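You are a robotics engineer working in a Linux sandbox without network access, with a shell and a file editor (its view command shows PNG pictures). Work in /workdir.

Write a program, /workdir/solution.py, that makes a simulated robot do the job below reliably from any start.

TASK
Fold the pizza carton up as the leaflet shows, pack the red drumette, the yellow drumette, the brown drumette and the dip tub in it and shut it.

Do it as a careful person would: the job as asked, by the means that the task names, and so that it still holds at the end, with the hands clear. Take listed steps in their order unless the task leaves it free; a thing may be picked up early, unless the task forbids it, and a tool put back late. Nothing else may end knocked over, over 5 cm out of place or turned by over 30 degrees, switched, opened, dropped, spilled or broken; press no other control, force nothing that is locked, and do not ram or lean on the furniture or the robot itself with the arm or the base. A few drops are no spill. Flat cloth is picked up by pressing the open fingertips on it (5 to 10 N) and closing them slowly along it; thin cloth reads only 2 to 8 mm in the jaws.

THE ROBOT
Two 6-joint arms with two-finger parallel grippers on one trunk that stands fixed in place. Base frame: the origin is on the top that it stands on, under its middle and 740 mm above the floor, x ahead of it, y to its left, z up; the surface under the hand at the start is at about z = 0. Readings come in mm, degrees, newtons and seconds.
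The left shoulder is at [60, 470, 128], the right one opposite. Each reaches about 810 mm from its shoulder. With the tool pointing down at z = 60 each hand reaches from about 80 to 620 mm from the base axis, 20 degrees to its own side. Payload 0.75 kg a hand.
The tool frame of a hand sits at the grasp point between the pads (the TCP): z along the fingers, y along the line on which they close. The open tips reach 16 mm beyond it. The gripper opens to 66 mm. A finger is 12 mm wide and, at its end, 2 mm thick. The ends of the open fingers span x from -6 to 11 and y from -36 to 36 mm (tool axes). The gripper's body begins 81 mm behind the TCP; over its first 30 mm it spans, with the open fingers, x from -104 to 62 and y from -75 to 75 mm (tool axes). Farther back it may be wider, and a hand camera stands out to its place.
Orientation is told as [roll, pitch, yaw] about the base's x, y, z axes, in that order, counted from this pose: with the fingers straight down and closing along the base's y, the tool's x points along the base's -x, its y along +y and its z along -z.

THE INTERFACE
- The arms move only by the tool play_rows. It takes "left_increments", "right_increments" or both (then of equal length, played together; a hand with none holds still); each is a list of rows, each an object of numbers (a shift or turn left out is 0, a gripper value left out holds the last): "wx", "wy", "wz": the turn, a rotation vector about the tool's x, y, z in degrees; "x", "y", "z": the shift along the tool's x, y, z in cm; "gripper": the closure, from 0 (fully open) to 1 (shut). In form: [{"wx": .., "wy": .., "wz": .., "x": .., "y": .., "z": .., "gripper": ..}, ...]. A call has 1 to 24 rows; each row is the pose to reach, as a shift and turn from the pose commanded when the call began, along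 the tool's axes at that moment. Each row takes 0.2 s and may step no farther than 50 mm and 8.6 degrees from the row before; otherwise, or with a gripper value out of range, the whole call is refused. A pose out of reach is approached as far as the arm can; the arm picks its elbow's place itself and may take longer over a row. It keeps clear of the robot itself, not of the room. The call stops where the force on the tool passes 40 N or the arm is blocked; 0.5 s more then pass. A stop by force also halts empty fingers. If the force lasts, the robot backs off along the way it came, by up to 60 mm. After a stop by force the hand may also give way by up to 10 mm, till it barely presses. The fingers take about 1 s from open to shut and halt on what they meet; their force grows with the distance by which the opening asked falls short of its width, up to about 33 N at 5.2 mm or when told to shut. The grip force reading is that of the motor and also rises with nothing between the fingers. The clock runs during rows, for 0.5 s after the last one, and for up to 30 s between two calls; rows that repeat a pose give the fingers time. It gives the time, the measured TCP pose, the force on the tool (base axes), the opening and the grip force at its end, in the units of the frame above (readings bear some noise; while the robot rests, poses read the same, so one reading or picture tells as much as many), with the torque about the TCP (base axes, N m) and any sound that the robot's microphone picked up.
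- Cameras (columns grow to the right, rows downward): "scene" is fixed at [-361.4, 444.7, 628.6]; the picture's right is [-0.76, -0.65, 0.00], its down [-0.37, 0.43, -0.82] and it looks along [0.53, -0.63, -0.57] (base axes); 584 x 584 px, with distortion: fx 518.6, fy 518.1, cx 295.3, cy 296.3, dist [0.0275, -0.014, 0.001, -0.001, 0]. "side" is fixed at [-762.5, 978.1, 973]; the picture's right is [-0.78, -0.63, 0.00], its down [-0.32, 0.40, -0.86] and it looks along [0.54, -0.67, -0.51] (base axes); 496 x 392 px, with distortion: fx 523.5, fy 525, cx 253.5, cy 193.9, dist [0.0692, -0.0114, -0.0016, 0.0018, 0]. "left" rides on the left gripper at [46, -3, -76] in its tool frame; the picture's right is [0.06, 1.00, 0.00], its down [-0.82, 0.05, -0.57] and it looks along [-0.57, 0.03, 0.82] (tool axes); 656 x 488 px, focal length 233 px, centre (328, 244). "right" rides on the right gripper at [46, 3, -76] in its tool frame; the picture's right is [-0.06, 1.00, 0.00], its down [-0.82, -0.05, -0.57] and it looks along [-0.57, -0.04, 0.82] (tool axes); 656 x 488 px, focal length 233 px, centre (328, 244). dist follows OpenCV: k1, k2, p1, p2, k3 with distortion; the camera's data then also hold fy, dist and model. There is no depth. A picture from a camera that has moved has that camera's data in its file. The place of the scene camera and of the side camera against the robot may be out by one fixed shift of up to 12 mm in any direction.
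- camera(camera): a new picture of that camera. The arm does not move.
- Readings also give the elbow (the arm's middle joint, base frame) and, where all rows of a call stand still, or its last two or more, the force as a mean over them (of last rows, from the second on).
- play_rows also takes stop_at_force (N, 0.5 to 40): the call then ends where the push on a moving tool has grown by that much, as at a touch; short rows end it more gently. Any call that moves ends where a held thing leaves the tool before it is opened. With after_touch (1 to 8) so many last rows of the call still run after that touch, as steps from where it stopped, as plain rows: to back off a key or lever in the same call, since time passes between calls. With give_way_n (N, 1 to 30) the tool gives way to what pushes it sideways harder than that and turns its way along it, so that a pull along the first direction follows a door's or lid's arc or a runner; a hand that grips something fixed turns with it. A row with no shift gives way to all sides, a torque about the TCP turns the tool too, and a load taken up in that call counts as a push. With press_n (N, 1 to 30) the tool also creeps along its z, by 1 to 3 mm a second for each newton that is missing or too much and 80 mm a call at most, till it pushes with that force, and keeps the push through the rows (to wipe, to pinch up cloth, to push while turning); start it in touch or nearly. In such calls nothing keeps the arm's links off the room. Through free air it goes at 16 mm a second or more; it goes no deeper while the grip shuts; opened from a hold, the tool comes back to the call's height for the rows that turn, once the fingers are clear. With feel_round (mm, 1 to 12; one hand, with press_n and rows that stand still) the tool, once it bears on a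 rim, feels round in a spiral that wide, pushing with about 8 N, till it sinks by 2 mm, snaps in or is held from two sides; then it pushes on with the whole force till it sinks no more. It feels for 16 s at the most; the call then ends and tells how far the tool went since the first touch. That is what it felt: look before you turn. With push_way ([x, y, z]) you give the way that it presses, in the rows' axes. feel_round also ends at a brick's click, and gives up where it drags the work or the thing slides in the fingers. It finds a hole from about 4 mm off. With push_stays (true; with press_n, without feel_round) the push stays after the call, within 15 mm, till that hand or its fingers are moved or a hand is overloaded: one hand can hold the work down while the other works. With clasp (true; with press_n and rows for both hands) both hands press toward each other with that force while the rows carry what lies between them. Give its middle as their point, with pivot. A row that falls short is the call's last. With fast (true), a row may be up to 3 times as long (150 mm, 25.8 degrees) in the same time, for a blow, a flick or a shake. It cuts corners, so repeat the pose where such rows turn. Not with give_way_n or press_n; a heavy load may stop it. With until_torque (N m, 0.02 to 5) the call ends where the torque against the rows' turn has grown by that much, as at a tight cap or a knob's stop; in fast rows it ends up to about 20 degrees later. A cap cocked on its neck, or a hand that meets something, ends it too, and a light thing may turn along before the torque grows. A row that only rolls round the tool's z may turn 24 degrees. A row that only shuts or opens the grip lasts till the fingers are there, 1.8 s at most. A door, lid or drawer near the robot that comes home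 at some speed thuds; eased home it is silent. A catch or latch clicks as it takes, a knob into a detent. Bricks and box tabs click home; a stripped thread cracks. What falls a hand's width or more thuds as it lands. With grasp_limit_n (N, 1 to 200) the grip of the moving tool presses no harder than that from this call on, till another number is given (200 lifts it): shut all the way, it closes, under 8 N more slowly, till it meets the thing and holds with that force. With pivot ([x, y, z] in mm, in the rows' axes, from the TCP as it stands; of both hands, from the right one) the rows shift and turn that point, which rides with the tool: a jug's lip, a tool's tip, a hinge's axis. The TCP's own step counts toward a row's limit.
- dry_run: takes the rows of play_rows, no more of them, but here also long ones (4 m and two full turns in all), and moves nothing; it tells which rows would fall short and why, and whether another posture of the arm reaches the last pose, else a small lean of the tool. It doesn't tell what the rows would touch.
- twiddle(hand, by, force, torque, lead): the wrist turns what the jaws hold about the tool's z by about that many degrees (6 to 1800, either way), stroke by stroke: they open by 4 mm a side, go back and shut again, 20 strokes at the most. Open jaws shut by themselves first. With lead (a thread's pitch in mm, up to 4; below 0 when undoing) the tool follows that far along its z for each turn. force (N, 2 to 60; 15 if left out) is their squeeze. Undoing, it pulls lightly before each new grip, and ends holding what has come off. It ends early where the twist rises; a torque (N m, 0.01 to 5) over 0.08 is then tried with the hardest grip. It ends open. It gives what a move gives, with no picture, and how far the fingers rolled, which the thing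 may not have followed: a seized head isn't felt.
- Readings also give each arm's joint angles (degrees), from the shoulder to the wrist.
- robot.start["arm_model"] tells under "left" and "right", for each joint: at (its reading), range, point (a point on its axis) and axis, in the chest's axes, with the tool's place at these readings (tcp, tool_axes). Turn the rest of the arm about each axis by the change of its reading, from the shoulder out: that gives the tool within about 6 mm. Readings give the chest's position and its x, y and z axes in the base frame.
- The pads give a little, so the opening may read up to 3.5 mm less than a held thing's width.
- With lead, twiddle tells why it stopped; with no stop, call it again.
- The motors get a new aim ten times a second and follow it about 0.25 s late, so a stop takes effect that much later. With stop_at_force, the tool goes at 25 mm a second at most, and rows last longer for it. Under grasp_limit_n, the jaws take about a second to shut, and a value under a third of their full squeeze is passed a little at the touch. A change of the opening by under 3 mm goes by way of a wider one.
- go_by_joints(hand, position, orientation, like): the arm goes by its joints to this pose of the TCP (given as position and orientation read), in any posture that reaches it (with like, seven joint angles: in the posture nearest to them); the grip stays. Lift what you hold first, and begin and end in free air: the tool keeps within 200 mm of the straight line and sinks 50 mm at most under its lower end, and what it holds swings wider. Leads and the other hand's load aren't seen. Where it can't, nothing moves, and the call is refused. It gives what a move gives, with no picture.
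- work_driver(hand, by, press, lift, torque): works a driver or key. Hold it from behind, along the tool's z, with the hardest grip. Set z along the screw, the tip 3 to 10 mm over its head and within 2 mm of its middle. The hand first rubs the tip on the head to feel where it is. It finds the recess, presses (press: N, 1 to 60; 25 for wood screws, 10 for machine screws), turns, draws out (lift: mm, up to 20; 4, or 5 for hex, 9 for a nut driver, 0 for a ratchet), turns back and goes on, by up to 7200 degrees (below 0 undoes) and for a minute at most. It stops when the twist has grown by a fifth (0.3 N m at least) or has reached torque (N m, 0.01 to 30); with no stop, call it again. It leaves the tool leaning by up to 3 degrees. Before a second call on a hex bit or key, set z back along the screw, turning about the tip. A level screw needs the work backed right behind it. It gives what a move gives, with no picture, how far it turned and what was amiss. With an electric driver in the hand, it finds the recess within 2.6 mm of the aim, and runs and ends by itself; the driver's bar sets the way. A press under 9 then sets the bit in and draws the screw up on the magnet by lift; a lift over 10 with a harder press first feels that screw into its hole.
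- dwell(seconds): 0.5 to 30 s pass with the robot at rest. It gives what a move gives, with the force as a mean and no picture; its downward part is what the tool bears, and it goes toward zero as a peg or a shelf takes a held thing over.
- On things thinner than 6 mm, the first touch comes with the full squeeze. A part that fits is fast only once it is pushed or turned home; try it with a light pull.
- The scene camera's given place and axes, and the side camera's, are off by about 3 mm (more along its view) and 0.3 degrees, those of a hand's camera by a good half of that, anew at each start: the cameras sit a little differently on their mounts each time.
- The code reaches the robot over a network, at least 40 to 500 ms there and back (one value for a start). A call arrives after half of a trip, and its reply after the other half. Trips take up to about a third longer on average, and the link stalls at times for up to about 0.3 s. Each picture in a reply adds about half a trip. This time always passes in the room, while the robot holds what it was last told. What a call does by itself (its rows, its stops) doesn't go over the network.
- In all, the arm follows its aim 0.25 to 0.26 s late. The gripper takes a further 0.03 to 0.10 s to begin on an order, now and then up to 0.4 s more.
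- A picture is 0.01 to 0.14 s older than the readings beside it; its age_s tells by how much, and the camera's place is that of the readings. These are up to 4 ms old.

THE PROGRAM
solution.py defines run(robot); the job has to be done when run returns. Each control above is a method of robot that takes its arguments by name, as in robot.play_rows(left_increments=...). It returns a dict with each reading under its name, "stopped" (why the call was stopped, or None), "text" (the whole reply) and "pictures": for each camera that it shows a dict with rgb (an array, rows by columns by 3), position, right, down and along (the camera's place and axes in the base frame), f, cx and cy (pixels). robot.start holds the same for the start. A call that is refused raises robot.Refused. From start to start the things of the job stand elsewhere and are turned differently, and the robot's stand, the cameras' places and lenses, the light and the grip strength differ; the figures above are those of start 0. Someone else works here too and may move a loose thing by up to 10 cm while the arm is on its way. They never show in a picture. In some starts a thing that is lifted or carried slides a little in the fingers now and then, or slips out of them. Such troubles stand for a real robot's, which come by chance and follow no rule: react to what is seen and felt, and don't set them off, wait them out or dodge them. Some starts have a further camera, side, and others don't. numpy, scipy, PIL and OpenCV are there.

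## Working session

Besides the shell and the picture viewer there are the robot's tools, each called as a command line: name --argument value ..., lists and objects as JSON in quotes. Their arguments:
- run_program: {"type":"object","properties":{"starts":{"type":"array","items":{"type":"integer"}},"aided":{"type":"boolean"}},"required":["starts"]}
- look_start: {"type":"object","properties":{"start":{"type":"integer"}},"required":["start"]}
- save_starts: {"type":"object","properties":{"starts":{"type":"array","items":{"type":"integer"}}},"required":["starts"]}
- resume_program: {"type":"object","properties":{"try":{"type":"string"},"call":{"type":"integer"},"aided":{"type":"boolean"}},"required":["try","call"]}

Start 0 reads:
time_s: 0.0
left_position: [340.4, 98.5, 205.8]
left_orientation: [0.7, 0.4, 0.0]
left_wrist_force: [0.4, -0.2, 0.5]
left_wrist_torque: [-0.03, -0.02, 0.0]
left_opening: 65.7
left_gripper_force: 0.1
left_joint angles: [53.0, 22.4, 0.0, 63.3, 0.0, 95.2, 52.9]
left_elbow: [162.9, 334.5, 383.5]
right_position: [358.8, -215.1, 206.9]
right_orientation: [-0.4, 0.4, 0.1]
right_wrist_force: [0.2, -0.6, 0.1]
right_wrist_torque: [-0.03, 0.02, -0.02]
right_opening: 66.1
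right_gripper_force: 0.1
right_joint angles: [40.5, 6.9, 0.0, 85.4, 0.0, 88.4, 40.4]
right_elbow: [134.3, -410.5, 418.7]
chest position: [-0.1, 0.1, 127.9]
chest axes: [[1.0, 0.0, 0.0], [0.0, 1.0, 0.0], [0.0, 0.0, 1.0]]
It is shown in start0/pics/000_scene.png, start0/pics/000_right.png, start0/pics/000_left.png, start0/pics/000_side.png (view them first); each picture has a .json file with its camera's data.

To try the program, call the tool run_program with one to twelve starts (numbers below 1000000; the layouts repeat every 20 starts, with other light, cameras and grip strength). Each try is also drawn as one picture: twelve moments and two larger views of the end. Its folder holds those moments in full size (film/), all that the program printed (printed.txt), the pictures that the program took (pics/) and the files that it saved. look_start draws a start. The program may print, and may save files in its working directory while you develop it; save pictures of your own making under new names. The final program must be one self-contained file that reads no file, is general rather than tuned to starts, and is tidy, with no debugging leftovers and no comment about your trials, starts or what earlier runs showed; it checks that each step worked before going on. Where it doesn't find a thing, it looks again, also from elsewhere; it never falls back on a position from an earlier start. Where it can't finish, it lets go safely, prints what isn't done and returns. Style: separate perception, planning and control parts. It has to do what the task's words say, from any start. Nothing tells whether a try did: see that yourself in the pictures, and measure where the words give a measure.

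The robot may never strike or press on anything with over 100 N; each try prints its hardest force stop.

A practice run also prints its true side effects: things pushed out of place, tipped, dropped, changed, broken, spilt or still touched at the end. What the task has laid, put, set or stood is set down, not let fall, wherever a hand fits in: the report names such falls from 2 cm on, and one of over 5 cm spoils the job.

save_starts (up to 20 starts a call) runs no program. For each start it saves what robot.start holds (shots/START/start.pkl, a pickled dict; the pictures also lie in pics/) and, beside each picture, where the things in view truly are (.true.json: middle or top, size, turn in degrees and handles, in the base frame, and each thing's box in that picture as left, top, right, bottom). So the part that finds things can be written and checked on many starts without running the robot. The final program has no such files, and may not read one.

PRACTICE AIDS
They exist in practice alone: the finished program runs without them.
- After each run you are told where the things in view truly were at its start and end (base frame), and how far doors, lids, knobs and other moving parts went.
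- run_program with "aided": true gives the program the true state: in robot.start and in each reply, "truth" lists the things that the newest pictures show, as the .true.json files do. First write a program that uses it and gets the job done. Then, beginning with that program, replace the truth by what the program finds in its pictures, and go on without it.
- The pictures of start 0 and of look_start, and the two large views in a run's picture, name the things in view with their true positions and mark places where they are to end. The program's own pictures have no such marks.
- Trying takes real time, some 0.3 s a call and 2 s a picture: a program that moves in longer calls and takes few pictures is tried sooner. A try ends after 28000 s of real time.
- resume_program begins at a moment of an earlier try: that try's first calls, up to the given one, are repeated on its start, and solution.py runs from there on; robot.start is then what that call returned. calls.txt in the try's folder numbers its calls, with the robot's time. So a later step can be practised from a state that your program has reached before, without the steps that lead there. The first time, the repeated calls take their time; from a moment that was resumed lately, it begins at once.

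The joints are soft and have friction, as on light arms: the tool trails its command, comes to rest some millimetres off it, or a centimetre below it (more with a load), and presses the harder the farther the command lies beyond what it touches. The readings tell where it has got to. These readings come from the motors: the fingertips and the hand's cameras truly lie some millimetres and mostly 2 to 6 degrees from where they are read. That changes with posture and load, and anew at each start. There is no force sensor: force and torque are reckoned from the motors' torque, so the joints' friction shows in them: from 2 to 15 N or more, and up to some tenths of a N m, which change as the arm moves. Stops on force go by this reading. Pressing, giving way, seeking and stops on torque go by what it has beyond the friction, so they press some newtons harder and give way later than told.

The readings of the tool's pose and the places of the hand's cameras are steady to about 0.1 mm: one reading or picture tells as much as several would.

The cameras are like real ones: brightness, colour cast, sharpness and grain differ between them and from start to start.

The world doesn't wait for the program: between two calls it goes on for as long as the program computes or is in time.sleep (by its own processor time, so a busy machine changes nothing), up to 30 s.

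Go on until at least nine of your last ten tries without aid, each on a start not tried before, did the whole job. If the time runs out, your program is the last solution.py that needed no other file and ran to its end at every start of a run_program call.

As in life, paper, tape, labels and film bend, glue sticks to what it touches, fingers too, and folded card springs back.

```bash
cd /workdir && ls -laR . | head -50 && nproc && free -g && python3 -c "import sys; print(sys.version)"; pip list 2>/dev/null | head -80
```

```text
.:
total 16
drwxr-xr-x  4 agent agent 4096 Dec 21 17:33 .
drwxr-xr-x 22 root  root  4096 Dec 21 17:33 ..
drwxr-xr-x  2 agent agent 4096 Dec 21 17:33 pics
drwxr-xr-x  3 agent agent 4096 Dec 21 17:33 start0

./pics:
total 8
drwxr-xr-x 2 agent agent 4096 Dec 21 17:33 .
drwxr-xr-x 4 agent agent 4096 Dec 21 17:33 ..

./start0:
total 12
drwxr-xr-x 3 agent agent 4096 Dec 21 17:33 .
drwxr-xr-x 4 agent agent 4096 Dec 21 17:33 ..
drwxr-xr-x 2 agent agent 4096 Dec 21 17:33 pics

./start0/pics:
total 1476
drwxr-xr-x 2 agent agent   4096 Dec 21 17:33 .
drwxr-xr-x 3 agent agent   4096 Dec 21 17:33 ..
-rw-r--r-- 1 agent agent    194 Jan  1  1970 000_left.json
-rw-r--r-- 1 agent agent 369185 Jan  1  1970 000_left.png
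-rw-r--r-- 1 agent agent    197 Jan  1  1970 000_right.json
-rw-r--r-- 1 agent agent 392559 Jan  1  1970 000_right.png
-rw-r--r-- 1 agent agent    272 Jan  1  1970 000_scene.json
-rw-r--r-- 1 agent agent 445959 Jan  1  1970 000_scene.png
-rw-r--r-- 1 agent agent    276 Jan  1  1970 000_side.json
-rw-r--r-- 1 agent agent 270672 Jan  1  1970 000_side.png
2
               total        used        free      shared  buff/cache   available
Mem:               3           0           3           0           0           3
Swap:              0           0           0
3.13.15 (main, Aug  5 2026, 12:25:43) [GCC 15.3.0]
```

View /workdir/start0/pics/000_scene.png

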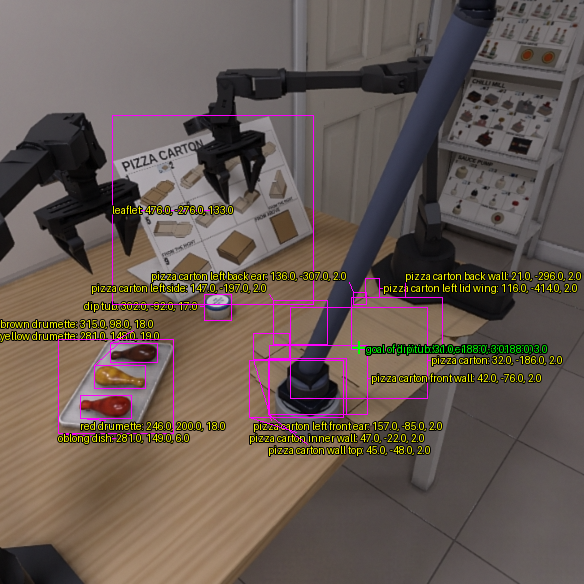

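View /workdir/start0/pics/000_right.png

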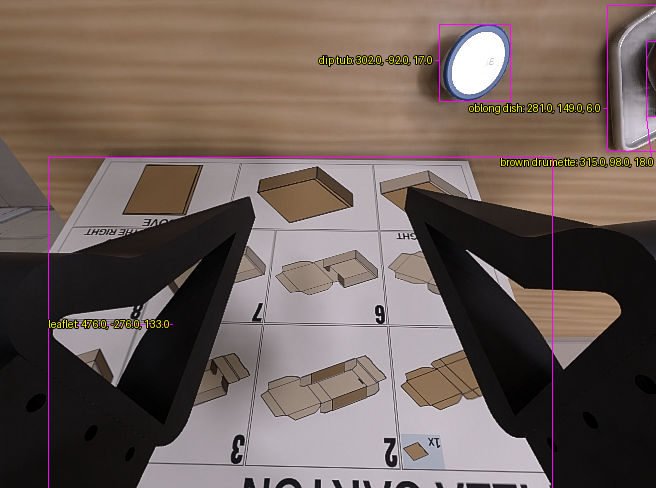

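View /workdir/start0/pics/000_left.png

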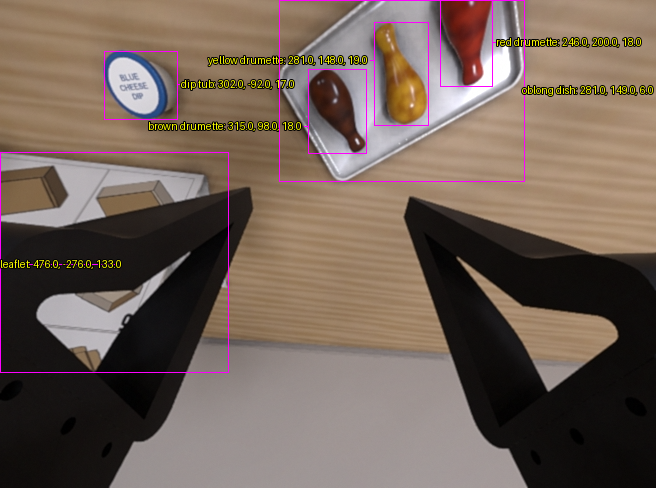

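View /workdir/start0/pics/000_side.png

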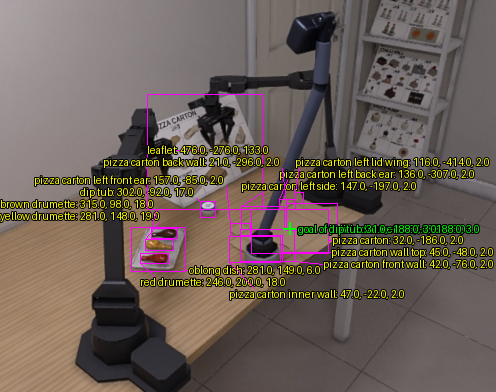

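save_starts --starts '[0,1,2,3,4,5,6,7,8,9,10,11,12,13,14,15,16,17,18,19]'

```text
shots/0: start.pkl, pics/000_scene.true.json, pics/000_right.true.json, pics/000_left.true.json, pics/000_side.true.json
shots/1: start.pkl, pics/000_scene.true.json, pics/000_right.true.json, pics/000_left.true.json, pics/000_side.true.json
shots/2: start.pkl, pics/000_scene.true.json, pics/000_right.true.json, pics/000_left.true.json, pics/000_side.true.json
shots/3: start.pkl, pics/000_scene.true.json, pics/000_right.true.json, pics/000_left.true.json, pics/000_side.true.json
shots/4: start.pkl, pics/000_scene.true.json, pics/000_right.true.json, pics/000_left.true.json, pics/000_side.true.json
shots/5: start.pkl, pics/000_scene.true.json, pics/000_right.true.json, pics/000_left.true.json, pics/000_side.true.json
shots/6: start.pkl, pics/000_scene.true.json, pics/000_right.true.json, pics/000_left.true.json, pics/000_side.true.json
shots/7: start.pkl, pics/000_scene.true.json, pics/000_right.true.json, pics/000_left.true.json, pics/000_side.true.json
shots/8: start.pkl, pics/000_scene.true.json, pics/000_right.true.json, pics/000_left.true.json, pics/000_side.true.json
shots/9: start.pkl, pics/000_scene.true.json, pics/000_right.true.json, pics/000_left.true.json, pics/000_side.true.json
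shots/10: start.pkl, pics/000_scene.true.json, pics/000_right.true.json, pics/000_left.true.json, pics/000_side.true.json
shots/11: start.pkl, pics/000_scene.true.json, pics/000_right.true.json, pics/000_left.true.json, pics/000_side.true.json
shots/12: start.pkl, pics/000_scene.true.json, pics/000_right.true.json, pics/000_left.true.json, pics/000_side.true.json
shots/13: start.pkl, pics/000_scene.true.json, pics/000_right.true.json, pics/000_left.true.json, pics/000_side.true.json
shots/14: start.pkl, pics/000_scene.true.json, pics/000_right.true.json, pics/000_left.true.json, pics/000_side.true.json
shots/15: start.pkl, pics/000_scene.true.json, pics/000_right.true.json, pics/000_left.true.json, pics/000_side.true.json
shots/16: start.pkl, pics/000_scene.true.json, pics/000_right.true.json, pics/000_left.true.json, pics/000_side.true.json
shots/17: start.pkl, pics/000_scene.true.json, pics/000_right.true.json, pics/000_left.true.json, pics/000_side.true.json
shots/18: start.pkl, pics/000_scene.true.json, pics/000_right.true.json, pics/000_left.true.json, pics/000_side.true.json
shots/19: start.pkl, pics/000_scene.true.json, pics/000_right.true.json, pics/000_left.true.json, pics/000_side.true.json
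```

```bash
cd /workdir && cat start0/pics/*.json; python3 -c "
import numpy, scipy, cv2, PIL
print(numpy.__version__, scipy.__version__, cv2.__version__, PIL.__version__)"; python3 -c "import matplotlib" ; python3 -c "import mujoco"; ls
```

```text
{"position": [293.6, 95.7, 282.0], "right": [-0.0608, 0.9981, 0.0116], "down": [0.8203, 0.0434, 0.5703], "along": [0.5688, 0.0442, -0.8214], "f": 233.0, "cx": 328.0, "cy": 244.0, "age_s": 0.024}{"position": [311.9, -210.6, 284.3], "right": [0.0569, 0.9984, -0.0086], "down": [0.8204, -0.0418, 0.5702], "along": [0.569, -0.0395, -0.8214], "f": 233.0, "cx": 328.0, "cy": 244.0, "age_s": 0.024}{"position": [-361.4, 444.7, 628.6], "right": [-0.7641, -0.6451, 0.0], "down": [-0.3652, 0.4325, -0.8244], "along": [0.5319, -0.6299, -0.566], "f": 518.6, "cx": 295.3, "cy": 296.3, "fy": 518.1, "dist": [0.0275, -0.014, 0.001, -0.001, 0], "model": "radial", "age_s": 0.039}{"position": [-762.5, 978.1, 973.0], "right": [-0.7801, -0.6257, 0.0], "down": [-0.3195, 0.3984, -0.8598], "along": [0.5379, -0.6707, -0.5107], "f": 523.5, "cx": 253.5, "cy": 193.9, "fy": 525.0, "dist": [0.0692, -0.0114, -0.0016, 0.0018, 0], "model": "radial", "age_s": 0.041}2.3.5 1.16.1 4.12.0 12.3.0
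pics
shots
start0Traceback (most recent call last):
  File "<string>", line 1, in <module>
    import matplotlib
ModuleNotFoundError: No module named 'matplotlib'
```

```bash
cd /workdir && ls shots/0 shots/0/pics; cat shots/0/pics/000_scene.true.json | python3 -m json.tool --compact; python3 -c "
import pickle
s=pickle.load(open('shots/0/start.pkl','rb'))
for k,v in s.items():
    if k=='pictures':
        for c,p in v.items(): print(c,{kk:(vv if kk!='rgb' else vv.shape) for kk,vv in p.items()})
    else: print(k,':',v)
"
```

```text
shots/0:
pics
start.pkl

shots/0/pics:
000_left.json
000_left.png
000_left.true.json
000_right.json
000_right.png
000_right.true.json
000_scene.json
000_scene.png
000_scene.true.json
000_side.json
000_side.png
000_side.true.json
{"time_s":0.0,"things":[{"name":"pizza carton","centre":[32.0,-186.0,2.0],"size":[183.0,173.0,3.0],"yaw":175.0,"tilt":0,"foot_top_z":[0.0,3.0],"box":[290,307,427,398]},{"name":"red drumette","centre":[246.0,200.0,18.0],"size":[82.0,37.0,28.0],"yaw":30.0,"tilt":0,"foot_top_z":[4.0,32.0],"box":[80,395,131,418]},{"name":"pizza carton inside","top":[31.0,-188.0,3.0],"size":[156.0,136.0],"yaw":175.0},{"name":"yellow drumette","centre":[281.0,148.0,19.0],"size":[82.0,37.0,29.0],"yaw":-148.0,"tilt":0,"foot_top_z":[4.0,33.0],"box":[94,365,145,388]},{"name":"brown drumette","centre":[315.0,98.0,18.0],"size":[82.0,36.0,28.0],"yaw":38.0,"tilt":0,"foot_top_z":[4.0,32.0],"box":[110,343,157,362]},{"name":"dip tub","centre":[302.0,-92.0,17.0],"size":[52.0,52.0,33.0],"yaw":98.0,"tilt":0,"foot_top_z":[0.0,33.0],"box":[204,294,231,320]},{"name":"leaflet","centre":[476.0,-276.0,133.0],"size":[420.0,193.0,265.0],"yaw":-93.0,"tilt":0,"foot_top_z":[0.0,265.0],"box":[112,115,313,304]},{"name":"oblong dish","centre":[281.0,149.0,6.0],"size":[125.0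,200.0,12.0],"yaw":34.0,"tilt":0,"foot_top_z":[0.0,12.0],"box":[58,339,173,433]},{"name":"pizza carton left side","centre":[147.0,-197.0,2.0],"moves":"turns","axis":[-0.1,-1.0,0.0],"pivot":[123.0,-195.0,2.0],"now":0.0,"shut_open":[90.0,0.0],"box":[273,300,327,344]},{"name":"pizza carton left back ear","centre":[136.0,-307.0,2.0],"handles":[[124.0,-326.0,2.0]],"moves":"turns","axis":[-1.0,0.1,0.0],"pivot":[139.0,-280.0,2.0],"now":0.0,"shut_open":[90.0,0.0],"box":[353,292,366,304]},{"name":"pizza carton left front ear","centre":[157.0,-85.0,2.0],"handles":[[150.0,-62.0,2.0]],"moves":"turns","axis":[1.0,-0.1,0.0],"pivot":[155.0,-114.0,2.0],"now":-0.0,"shut_open":[90.0,0.0],"box":[253,333,289,359]},{"name":"pizza carton inner wall","centre":[47.0,-22.0,2.0],"handles":[[49.0,-6.0,2.0]],"moves":"turns","axis":[1.0,-0.1,0.0],"pivot":[45.0,-45.0,2.0],"now":-0.0,"shut_open":[90.0,0.0],"box":[249,360,343,417]},{"name":"pizza carton left lid wing","centre":[116.0,-414.0,2.0],"handles":[[128.0,-427.0,2.0]],"moves":"turns","axis":[-0.1,-1.0,0.0],"pivot":[98.0,-410.0,2.0],"now":0.0,"shut_open":[90.0,0.0],"box":[365,278,379,297]},{"name":"pizza carton wall top","centre":[45.0,-48.0,2.0],"moves":"turns","axis":[1.0,-0.1,0.0],"pivot":[44.0,-52.0,2.0],"now":-0.0,"shut_open":[90.0,0.0],"box":[268,358,346,414]},{"name":"pizza carton front wall","centre":[42.0,-76.0,2.0],"moves":"turns","axis":[1.0,-0.1,0.0],"pivot":[40.0,-100.0,2.0],"now":-0.0,"shut_open":[90.0,0.0],"box":[269,345,367,414]},{"name":"pizza carton back wall","centre":[21.0,-296.0,2.0],"moves":"turns","axis":[-1.0,0.1,0.0],"pivot":[23.0,-272.0,2.0],"now":-0.0,"shut_open":[90.0,0.0],"box":[351,297,442,349]}]}
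stopped : None
text : time_s: 0.0
left_position: [340.4, 98.5, 205.8]
left_orientation: [0.7, 0.4, 0.0]
left_wrist_force: [0.4, -0.2, 0.5]
left_wrist_torque: [-0.03, -0.02, 0.0]
left_opening: 65.7
left_gripper_force: 0.1
left_joint angles: [53.0, 22.4, 0.0, 63.3, 0.0, 95.2, 52.9]
left_elbow: [162.9, 334.5, 383.5]
right_position: [358.8, -215.1, 206.9]
right_orientation: [-0.4, 0.4, 0.1]
right_wrist_force: [0.2, -0.6, 0.1]
right_wrist_torque: [-0.03, 0.02, -0.02]
right_opening: 66.1
right_gripper_force: 0.1
right_joint angles: [40.5, 6.9, 0.0, 85.4, 0.0, 88.4, 40.4]
right_elbow: [134.3, -410.5, 418.7]
chest position: [-0.1, 0.1, 127.9]
chest axes: [[1.0, 0.0, 0.0], [0.0, 1.0, 0.0], [0.0, 0.0, 1.0]]
time_s : 0.0
left_position : [340.4, 98.5, 205.8]
left_orientation : [0.7, 0.4, 0.0]
left_wrist_force : [0.4, -0.2, 0.5]
left_wrist_torque : [-0.03, -0.02, 0.0]
left_opening : 65.7
left_gripper_force : 0.1
left_joint angles : [53.0, 22.4, 0.0, 63.3, 0.0, 95.2, 52.9]
left_elbow : [162.9, 334.5, 383.5]
right_position : [358.8, -215.1, 206.9]
right_orientation : [-0.4, 0.4, 0.1]
right_wrist_force : [0.2, -0.6, 0.1]
right_wrist_torque : [-0.03, 0.02, -0.02]
right_opening : 66.1
right_gripper_force : 0.1
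right_joint angles : [40.5, 6.9, 0.0, 85.4, 0.0, 88.4, 40.4]
right_elbow : [134.3, -410.5, 418.7]
chest position : [-0.1, 0.1, 127.9]
chest axes : [[1.0, 0.0, 0.0], [0.0, 1.0, 0.0], [0.0, 0.0, 1.0]]
scene {'position': array([-361.4,  444.7,  628.6]), 'right': array([-0.7641, -0.6451,  0.    ]), 'down': array([-0.3652,  0.4325, -0.8244]), 'along': array([ 0.5319, -0.6299, -0.566 ]), 'f': 518.6, 'cx': 295.3, 'cy': 296.3, 'fy': 518.1, 'dist': array([ 0.0275, -0.014 ,  0.001 , -0.001 ,  0.    ]), 'model': 'radial', 'age_s': 0.039, 'rgb': (584, 584, 3)}
right {'position': array([ 311.9, -210.6,  284.3]), 'right': array([ 0.0569,  0.9984, -0.0086]), 'down': array([ 0.8204, -0.0418,  0.5702]), 'along': array([ 0.569 , -0.0395, -0.8214]), 'f': 233.0, 'cx': 328.0, 'cy': 244.0, 'age_s': 0.024, 'rgb': (488, 656, 3)}
left {'position': array([293.6,  95.7, 282. ]), 'right': array([-0.0608,  0.9981,  0.0116]), 'down': array([0.8203, 0.0434, 0.5703]), 'along': array([ 0.5688,  0.0442, -0.8214]), 'f': 233.0, 'cx': 328.0, 'cy': 244.0, 'age_s': 0.024, 'rgb': (488, 656, 3)}
side {'position': array([-762.5,  978.1,  973. ]), 'right': array([-0.7801, -0.6257,  0.    ]), 'down': array([-0.3195,  0.3984, -0.8598]), 'along': array([ 0.5379, -0.6707, -0.5107]), 'f': 523.5, 'cx': 253.5, 'cy': 193.9, 'fy': 525.0, 'dist': array([ 0.0692, -0.0114, -0.0016,  0.0018,  0.    ]), 'model': 'radial', 'age_s': 0.041, 'rgb': (392, 496, 3)}
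arm_model : {'left': {'at': [52.98, 22.38, 0.0, 63.28, -0.02, 95.19, 52.9], 'range': [[-175.0, 175.0], [-104.0, 70.0], [0.0, 0.0], [2.0, 178.0], [-175.0, 175.0], [-105.0, 126.0], [-175.0, 175.0]], 'point': [[60.0, 470.0, -48.0], [60.0, 470.0, 0.0], [60.0, 470.0, 0.0], [161.9, 334.8, 254.8], [282.0, 175.6, 269.9], [342.1, 96.0, 277.5], [341.2, 97.3, 172.8]], 'axis': [[0.0, 0.0, -1.0], [0.7984, 0.6021, 0.0], [0.0, 0.0, 0.0], [0.7984, 0.6021, 0.0], [-0.6004, 0.7961, -0.0758], [0.7984, 0.6022, 0.0003], [0.0086, -0.012, 0.9999]], 'slides': [False, False, False, False, False, False, False], 'tcp': [340.4, 98.4, 77.8], 'tool_axes': [[-1.0, 0.0004, 0.0078], [0.0005, 0.9999, 0.012], [-0.0078, 0.012, -0.9999]]}, 'right': {'at': [40.49, 6.91, 0.0, 85.37, -0.02, 88.37, 40.38], 'range': [[-175.0, 175.0], [-104.0, 70.0], [0.0, 0.0], [2.0, 178.0], [-175.0, 175.0], [-105.0, 126.0], [-175.0, 175.0]], 'point': [[60.0, -470.0, -48.0], [60.0, -470.0, 0.0], [60.0, -470.0, 0.0], [132.4, -408.2, 290.7], [284.4, -278.4, 282.7], [360.4, -213.5, 278.7], [359.5, -214.3, 174.0]], 'axis': [[0.0, 0.0, 1.0], [-0.6494, 0.7605, 0.0], [0.0, 0.0, 0.0], [-0.6494, 0.7605, 0.0], [0.7599, 0.6489, -0.0399], [-0.6494, 0.7605, -0.0004], [-0.0084, -0.0077, -0.9999]], 'slides': [False, False, False, False, False, False, False], 'tcp': [358.8, -215.1, 79.0], 'tool_axes': [[-1.0, -0.0013, 0.0076], [-0.0013, 1.0, -0.0077], [-0.0076, -0.0077, -0.9999]]}}
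```

```bash
cd /workdir && mkdir -p tmp && python3 -c "
from PIL import Image
for j in range(0,20,6):
    ims=[Image.open(f'shots/{i}/pics/000_scene.png') for i in range(j,min(j+6,20))]
    print([im.size for im in ims])
    W=Image.new('RGB',(584*3,584*2))
    for k,im in enumerate(ims): W.paste(im,(584*(k%3),584*(k//3)))
    W.save(f'tmp/scenes{j}.png')
"
```

```text
[(584, 584), (584, 584), (584, 584), (584, 584), (584, 584), (584, 584)]
[(584, 584), (584, 584), (584, 584), (584, 584), (584, 584), (584, 584)]
[(584, 584), (584, 584), (584, 584), (584, 584), (584, 584), (584, 584)]
[(584, 584), (584, 584)]
```

View /workdir/tmp/scenes0.png

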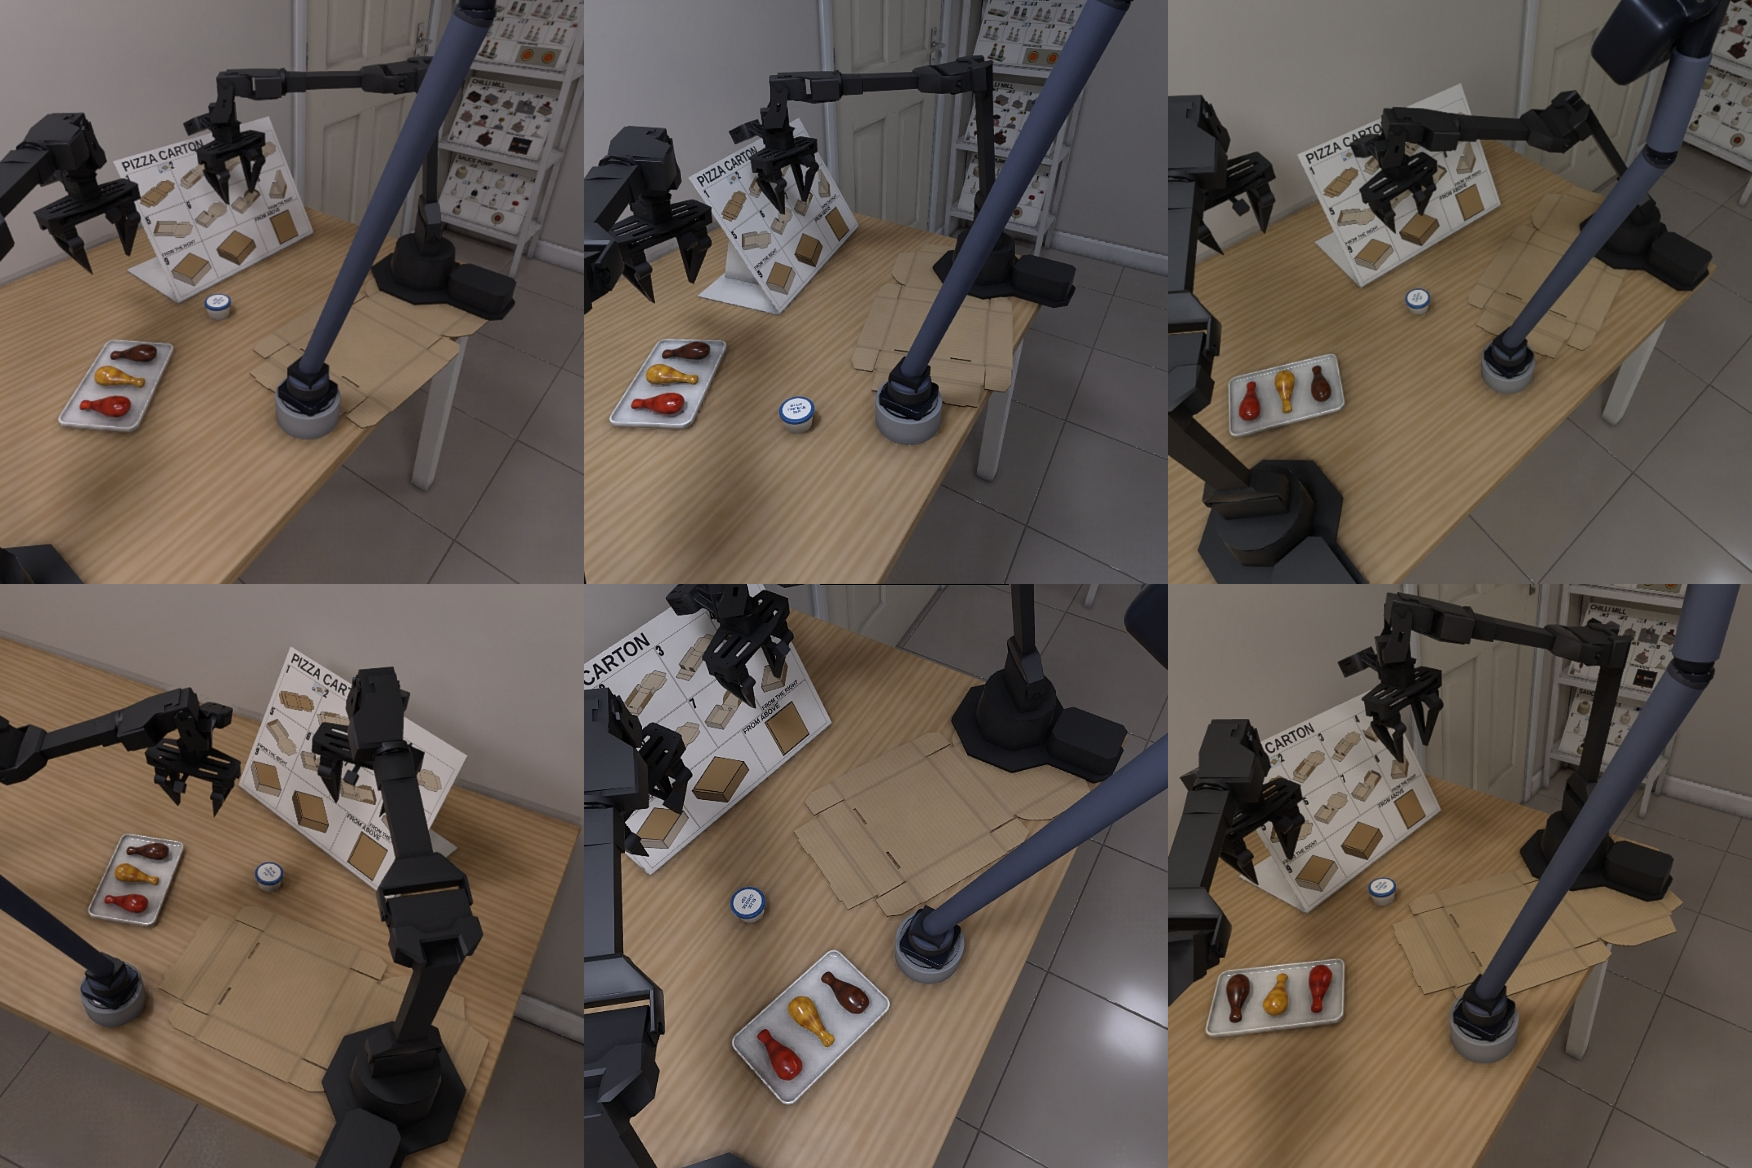

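```bash
cd /workdir && python3 -c "
import json,pickle,glob
for i in range(20):
    s=pickle.load(open(f'shots/{i}/start.pkl','rb'))
    th={}
    for f in glob.glob(f'shots/{i}/pics/*.true.json'):
        for t in json.load(open(f))['things']: th[t['name']]=t
    print(i,'L',s['left_position'],'R',s['right_position'],'sh',s['arm_model']['left']['point'][1],s['arm_model']['right']['point'][1], list(s['pictures']), 'cam',s['pictures']['scene']['position'])
    print('    ',' | '.join(f\"{n[:9]} {[int(x) for x in t['centre']]} {t['yaw']:.0f}\" for n,t in th.items() if 'yaw' in t and 'centre' in t), th['pizza carton']['size'], th['dip tub']['size'])
"
```

```text
0 L [340.4, 98.5, 205.8] R [358.8, -215.1, 206.9] sh [60.0, 470.0, 0.0] [60.0, -470.0, 0.0] ['scene', 'right', 'left', 'side'] cam [-361.4  444.7  628.6]
     pizza car [32, -186, 2] 175 | red drume [246, 200, 18] 30 | yellow dr [281, 148, 19] -148 | brown dru [315, 98, 18] 38 | dip tub [302, -92, 17] 98 | leaflet [476, -276, 133] -93 | oblong di [281, 149, 6] 34 [183.0, 173.0, 3.0] [52.0, 52.0, 33.0]
1 L [334.0, 118.0, 205.2] R [365.7, -203.1, 206.8] sh [60.0, 470.0, 0.0] [60.0, -470.0, 0.0] ['scene', 'right', 'left', 'side'] cam [-250.2  501.1  608. ]
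     pizza car [56, -229, 2] -162 | red drume [343, 180, 18] 24 | yellow dr [372, 125, 19] -154 | brown dru [401, 71, 18] 32 | dip tub [139, 93, 17] -139 | leaflet [477, -301, 133] -79 | oblong di [372, 125, 6] 28 [183.0, 173.0, 3.0] [52.0, 52.0, 33.0]
2 L [308.5, 283.0, 332.2] R [290.1, -11.9, 204.6] sh [60.0, 470.0, 0.0] [60.0, -470.0, 0.0] ['scene', 'right', 'left', 'side'] cam [-347.9  454.4  889.9]
     pizza car [94, -239, 2] -162 | red drume [275, 386, 18] -31 | yellow dr [246, 331, 19] 151 | brown dru [219, 276, 18] -23 | dip tub [238, 18, 17] -55 | leaflet [452, -141, 133] -93 | oblong di [247, 331, 6] -27 [183.0, 173.0, 3.0] [52.0, 52.0, 33.0]
3 L [290.3, -5.7, 204.4] R [301.8, -290.0, 331.4] sh [60.0, 470.0, 0.0] [60.0, -470.0, 0.0] ['scene', 'right', 'left', 'side'] cam [-473.9 -562.9 1148.6]
     pizza car [135, -239, 2] 179 | red drume [171, 93, 18] 101 | yellow dr [231, 108, 19] -77 | brown dru [290, 124, 18] 109 | dip tub [333, -114, 17] -118 | oblong di [231, 108, 6] 105 | leaflet [551, -169, 133] -110 [183.0, 173.0, 3.0] [52.0, 52.0, 33.0]
4 L [337.3, 108.6, 245.0] R [376.3, -182.9, 206.9] sh [60.0, 470.0, 0.0] [60.0, -470.0, 0.0] ['scene', 'right', 'left', 'side'] cam [-97.2 353.9 905.7]
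     pizza car [124, -210, 2] 151 | red drume [114, 234, 18] -21 | yellow dr [95, 175, 19] 161 | brown dru [78, 116, 18] -13 | dip tub [271, 67, 17] 92 | leaflet [491, -135, 133] -103 | oblong di [95, 175, 6] -17 [183.0, 173.0, 3.0] [52.0, 52.0, 33.0]
5 L [352.1, 40.5, 204.8] R [275.4, -223.3, 302.9] sh [60.0, 470.0, 0.0] [60.0, -470.0, 0.0] ['scene', 'right', 'left', 'side'] cam [-246.4  439.5  724.8]
     pizza car [79, -215, 2] 145 | red drume [259, 73, 18] 126 | yellow dr [307, 113, 19] -52 | brown dru [353, 152, 18] 134 | dip tub [315, -160, 17] -85 | oblong di [306, 113, 6] 130 | leaflet [494, -266, 133] -92 [183.0, 173.0, 3.0] [52.0, 52.0, 33.0]
6 L [301.6, 186.2, 293.4] R [282.4, -65.9, 269.9] sh [60.0, 470.0, 0.0] [60.0, -470.0, 0.0] ['scene', 'right', 'left', 'side'] cam [-412.   428.4  687.2]
     pizza car [9, -194, 2] 164 | red drume [102, 170, 18] 95 | yellow dr [164, 179, 19] -83 | brown dru [224, 189, 18] 103 | dip tub [301, 50, 17] 42 | leaflet [371, -299, 133] -77 | oblong di [163, 180, 6] 99 [183.0, 173.0, 3.0] [52.0, 52.0, 33.0]
7 L [350.6, 51.0, 204.6] R [322.3, -267.3, 285.6] sh [60.0, 470.0, 0.0] [60.0, -470.0, 0.0] ['scene', 'right', 'left', 'side'] cam [ -488.4 -1064.8  1389.3]
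     pizza car [30, -199, 2] 176 | red drume [225, 168, 18] 72 | yellow dr [285, 151, 19] -106 | brown dru [344, 137, 18] 80 | dip tub [280, -161, 17] -22 | oblong di [284, 152, 6] 76 | leaflet [515, -167, 133] -92 [183.0, 173.0, 3.0] [52.0, 52.0, 33.0]
8 L [290.0, -10.7, 204.5] R [291.1, -301.1, 336.6] sh [60.0, 470.0, 0.0] [60.0, -470.0, 0.0] ['scene', 'right', 'left', 'side'] cam [-163.4  393.9  737.4]
     pizza car [41, -270, 2] 177 | red drume [153, 149, 18] 3 | yellow dr [160, 86, 19] -175 | brown dru [168, 26, 18] 11 | dip tub [332, 21, 17] -18 | oblong di [160, 87, 6] 7 | leaflet [423, -346, 133] -91 [183.0, 173.0, 3.0] [52.0, 52.0, 33.0]
9 L [289.6, 0.5, 204.3] R [289.0, -421.5, 311.3] sh [60.0, 470.0, 0.0] [60.0, -470.0, 0.0] ['scene', 'right', 'left', 'side'] cam [-101.5  403.8  664.7]
     pizza car [29, -210, 2] 177 | red drume [466, -69, 18] -90 | yellow dr [404, -72, 19] 92 | brown dru [343, -77, 18] -82 | dip tub [224, 33, 17] -101 | oblong di [405, -73, 6] -86 | leaflet [424, -451, 133] -100 [183.0, 173.0, 3.0] [52.0, 52.0, 33.0]
10 L [347.0, 71.6, 205.3] R [295.0, -196.3, 299.0] sh [60.0, 470.0, 0.0] [60.0, -470.0, 0.0] ['scene', 'right', 'left', 'side'] cam [-383.   401.2 1176.9]
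     pizza car [72, -200, 2] 150 | red drume [313, 182, 18] -8 | yellow dr [309, 120, 19] 174 | brown dru [305, 59, 18] 0 | dip tub [361, -101, 17] 12 | oblong di [309, 121, 6] -4 | leaflet [547, -188, 133] -91 [183.0, 173.0, 3.0] [52.0, 52.0, 33.0]
11 L [349.0, 60.0, 205.5] R [315.5, -326.8, 250.6] sh [60.0, 470.0, 0.0] [60.0, -470.0, 0.0] ['scene', 'right', 'left', 'side'] cam [-543.1  514.8  923.3]
     pizza car [43, -172, 2] 177 | red drume [285, 24, 18] 121 | yellow dr [336, 59, 19] -57 | brown dru [385, 95, 18] 129 | dip tub [275, -108, 17] -31 | oblong di [335, 59, 6] 125 | leaflet [508, -286, 133] -84 [183.0, 173.0, 3.0] [52.0, 52.0, 33.0]
12 L [289.3, 14.3, 204.7] R [299.9, -292.0, 318.8] sh [60.0, 470.0, 0.0] [60.0, -470.0, 0.0] ['scene', 'right', 'left', 'side'] cam [-294.2 -160.6 1376.9]
     pizza car [93, -258, 2] 160 | red drume [281, 227, 18] -9 | yellow dr [276, 165, 19] 173 | brown dru [271, 104, 18] -1 | dip tub [339, -183, 17] 67 | oblong di [276, 166, 6] -5 | leaflet [505, -333, 133] -87 [183.0, 173.0, 3.0] [52.0, 52.0, 33.0]
13 L [289.9, -8.2, 204.8] R [324.7, -359.9, 314.3] sh [60.0, 470.0, 0.0] [60.0, -470.0, 0.0] ['scene', 'right', 'left', 'side'] cam [-138.2  296.3  782.9]
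     pizza car [61, -238, 2] -177 | red drume [313, 77, 18] 18 | yellow dr [336, 19, 19] -160 | brown dru [360, -37, 18] 26 | dip tub [142, 21, 17] -104 | oblong di [336, 20, 6] 22 | leaflet [413, -375, 133] -88 [183.0, 173.0, 3.0] [52.0, 52.0, 33.0]
14 L [396.5, 470.2, 255.1] R [276.3, -415.4, 260.4] sh [60.0, 470.0, 0.0] [60.0, -470.0, 0.0] ['scene', 'right', 'left', 'side'] cam [-573.9  919.3  871.3]
     pizza car [33, -179, 2] -154 | red drume [297, 79, 18] -2 | yellow dr [299, 17, 19] -180 | brown dru [301, -44, 18] 6 | dip tub [356, -218, 17] -150 | leaflet [541, -208, 133] -86 [183.0, 173.0, 3.0] [52.0, 52.0, 33.0]
15 L [378.8, 177.4, 206.7] R [334.2, -116.3, 240.8] sh [60.0, 470.0, 0.0] [60.0, -470.0, 0.0] ['scene', 'right', 'left', 'side'] cam [-320.1  356.4  753.7]
     pizza car [120, -146, 2] 179 | red drume [356, 182, 18] -121 | yellow dr [301, 210, 19] 61 | brown dru [246, 237, 18] -113 | dip tub [334, -21, 17] 69 | oblong di [301, 210, 6] -117 | leaflet [372, -322, 133] -90 [183.0, 173.0, 3.0] [52.0, 52.0, 33.0]
16 L [342.7, 90.9, 204.9] R [408.1, -346.8, 248.4] sh [60.0, 470.0, 0.0] [60.0, -470.0, 0.0] ['scene', 'right', 'left', 'side'] cam [-174.6  453.6  726.9]
     pizza car [82, -183, 2] -170 | red drume [34, 135, 18] 107 | yellow dr [92, 157, 19] -71 | brown dru [149, 179, 18] 115 | dip tub [286, -81, 17] -131 | leaflet [515, -137, 133] -88 | oblong di [92, 157, 6] 111 [183.0, 173.0, 3.0] [52.0, 52.0, 33.0]
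17 L [342.7, 90.1, 205.4] R [357.9, -215.7, 206.9] sh [60.0, 470.0, 0.0] [60.0, -470.0, 0.0] ['scene', 'right', 'left', 'side'] cam [-146.4  332.6  836.3]
     pizza car [142, -191, 2] -159 | red drume [309, 193, 18] -4 | yellow dr [309, 130, 19] 178 | brown dru [310, 70, 18] 4 | dip tub [354, -98, 17] -83 | leaflet [525, -262, 133] -99 | oblong di [310, 131, 6] 0 [183.0, 173.0, 3.0] [52.0, 52.0, 33.0]
18 L [328.0, 133.2, 228.9] R [310.8, -169.3, 207.4] sh [60.0, 470.0, 0.0] [60.0, -470.0, 0.0] ['scene', 'right', 'left', 'side'] cam [-457.7 -802.5 1152. ]
     pizza car [-1, -258, 2] 175 | red drume [356, 200, 18] -117 | yellow dr [299, 224, 19] 65 | brown dru [242, 248, 18] -109 | dip tub [375, -7, 17] 20 | leaflet [332, -347, 133] -87 | oblong di [299, 224, 6] -113 [183.0, 173.0, 3.0] [52.0, 52.0, 33.0]
19 L [334.3, 252.2, 278.8] R [289.3, -22.7, 227.9] sh [60.0, 470.0, 0.0] [60.0, -470.0, 0.0] ['scene', 'right', 'left', 'side'] cam [-521.7  658.7  933.6]
     pizza car [110, -187, 2] 155 | red drume [52, 216, 18] 47 | yellow dr [100, 176, 19] -131 | brown dru [147, 138, 18] 55 | dip tub [372, 60, 17] 156 | leaflet [395, -232, 133] -91 | oblong di [99, 177, 6] 51 [183.0, 173.0, 3.0] [52.0, 52.0, 33.0]
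```

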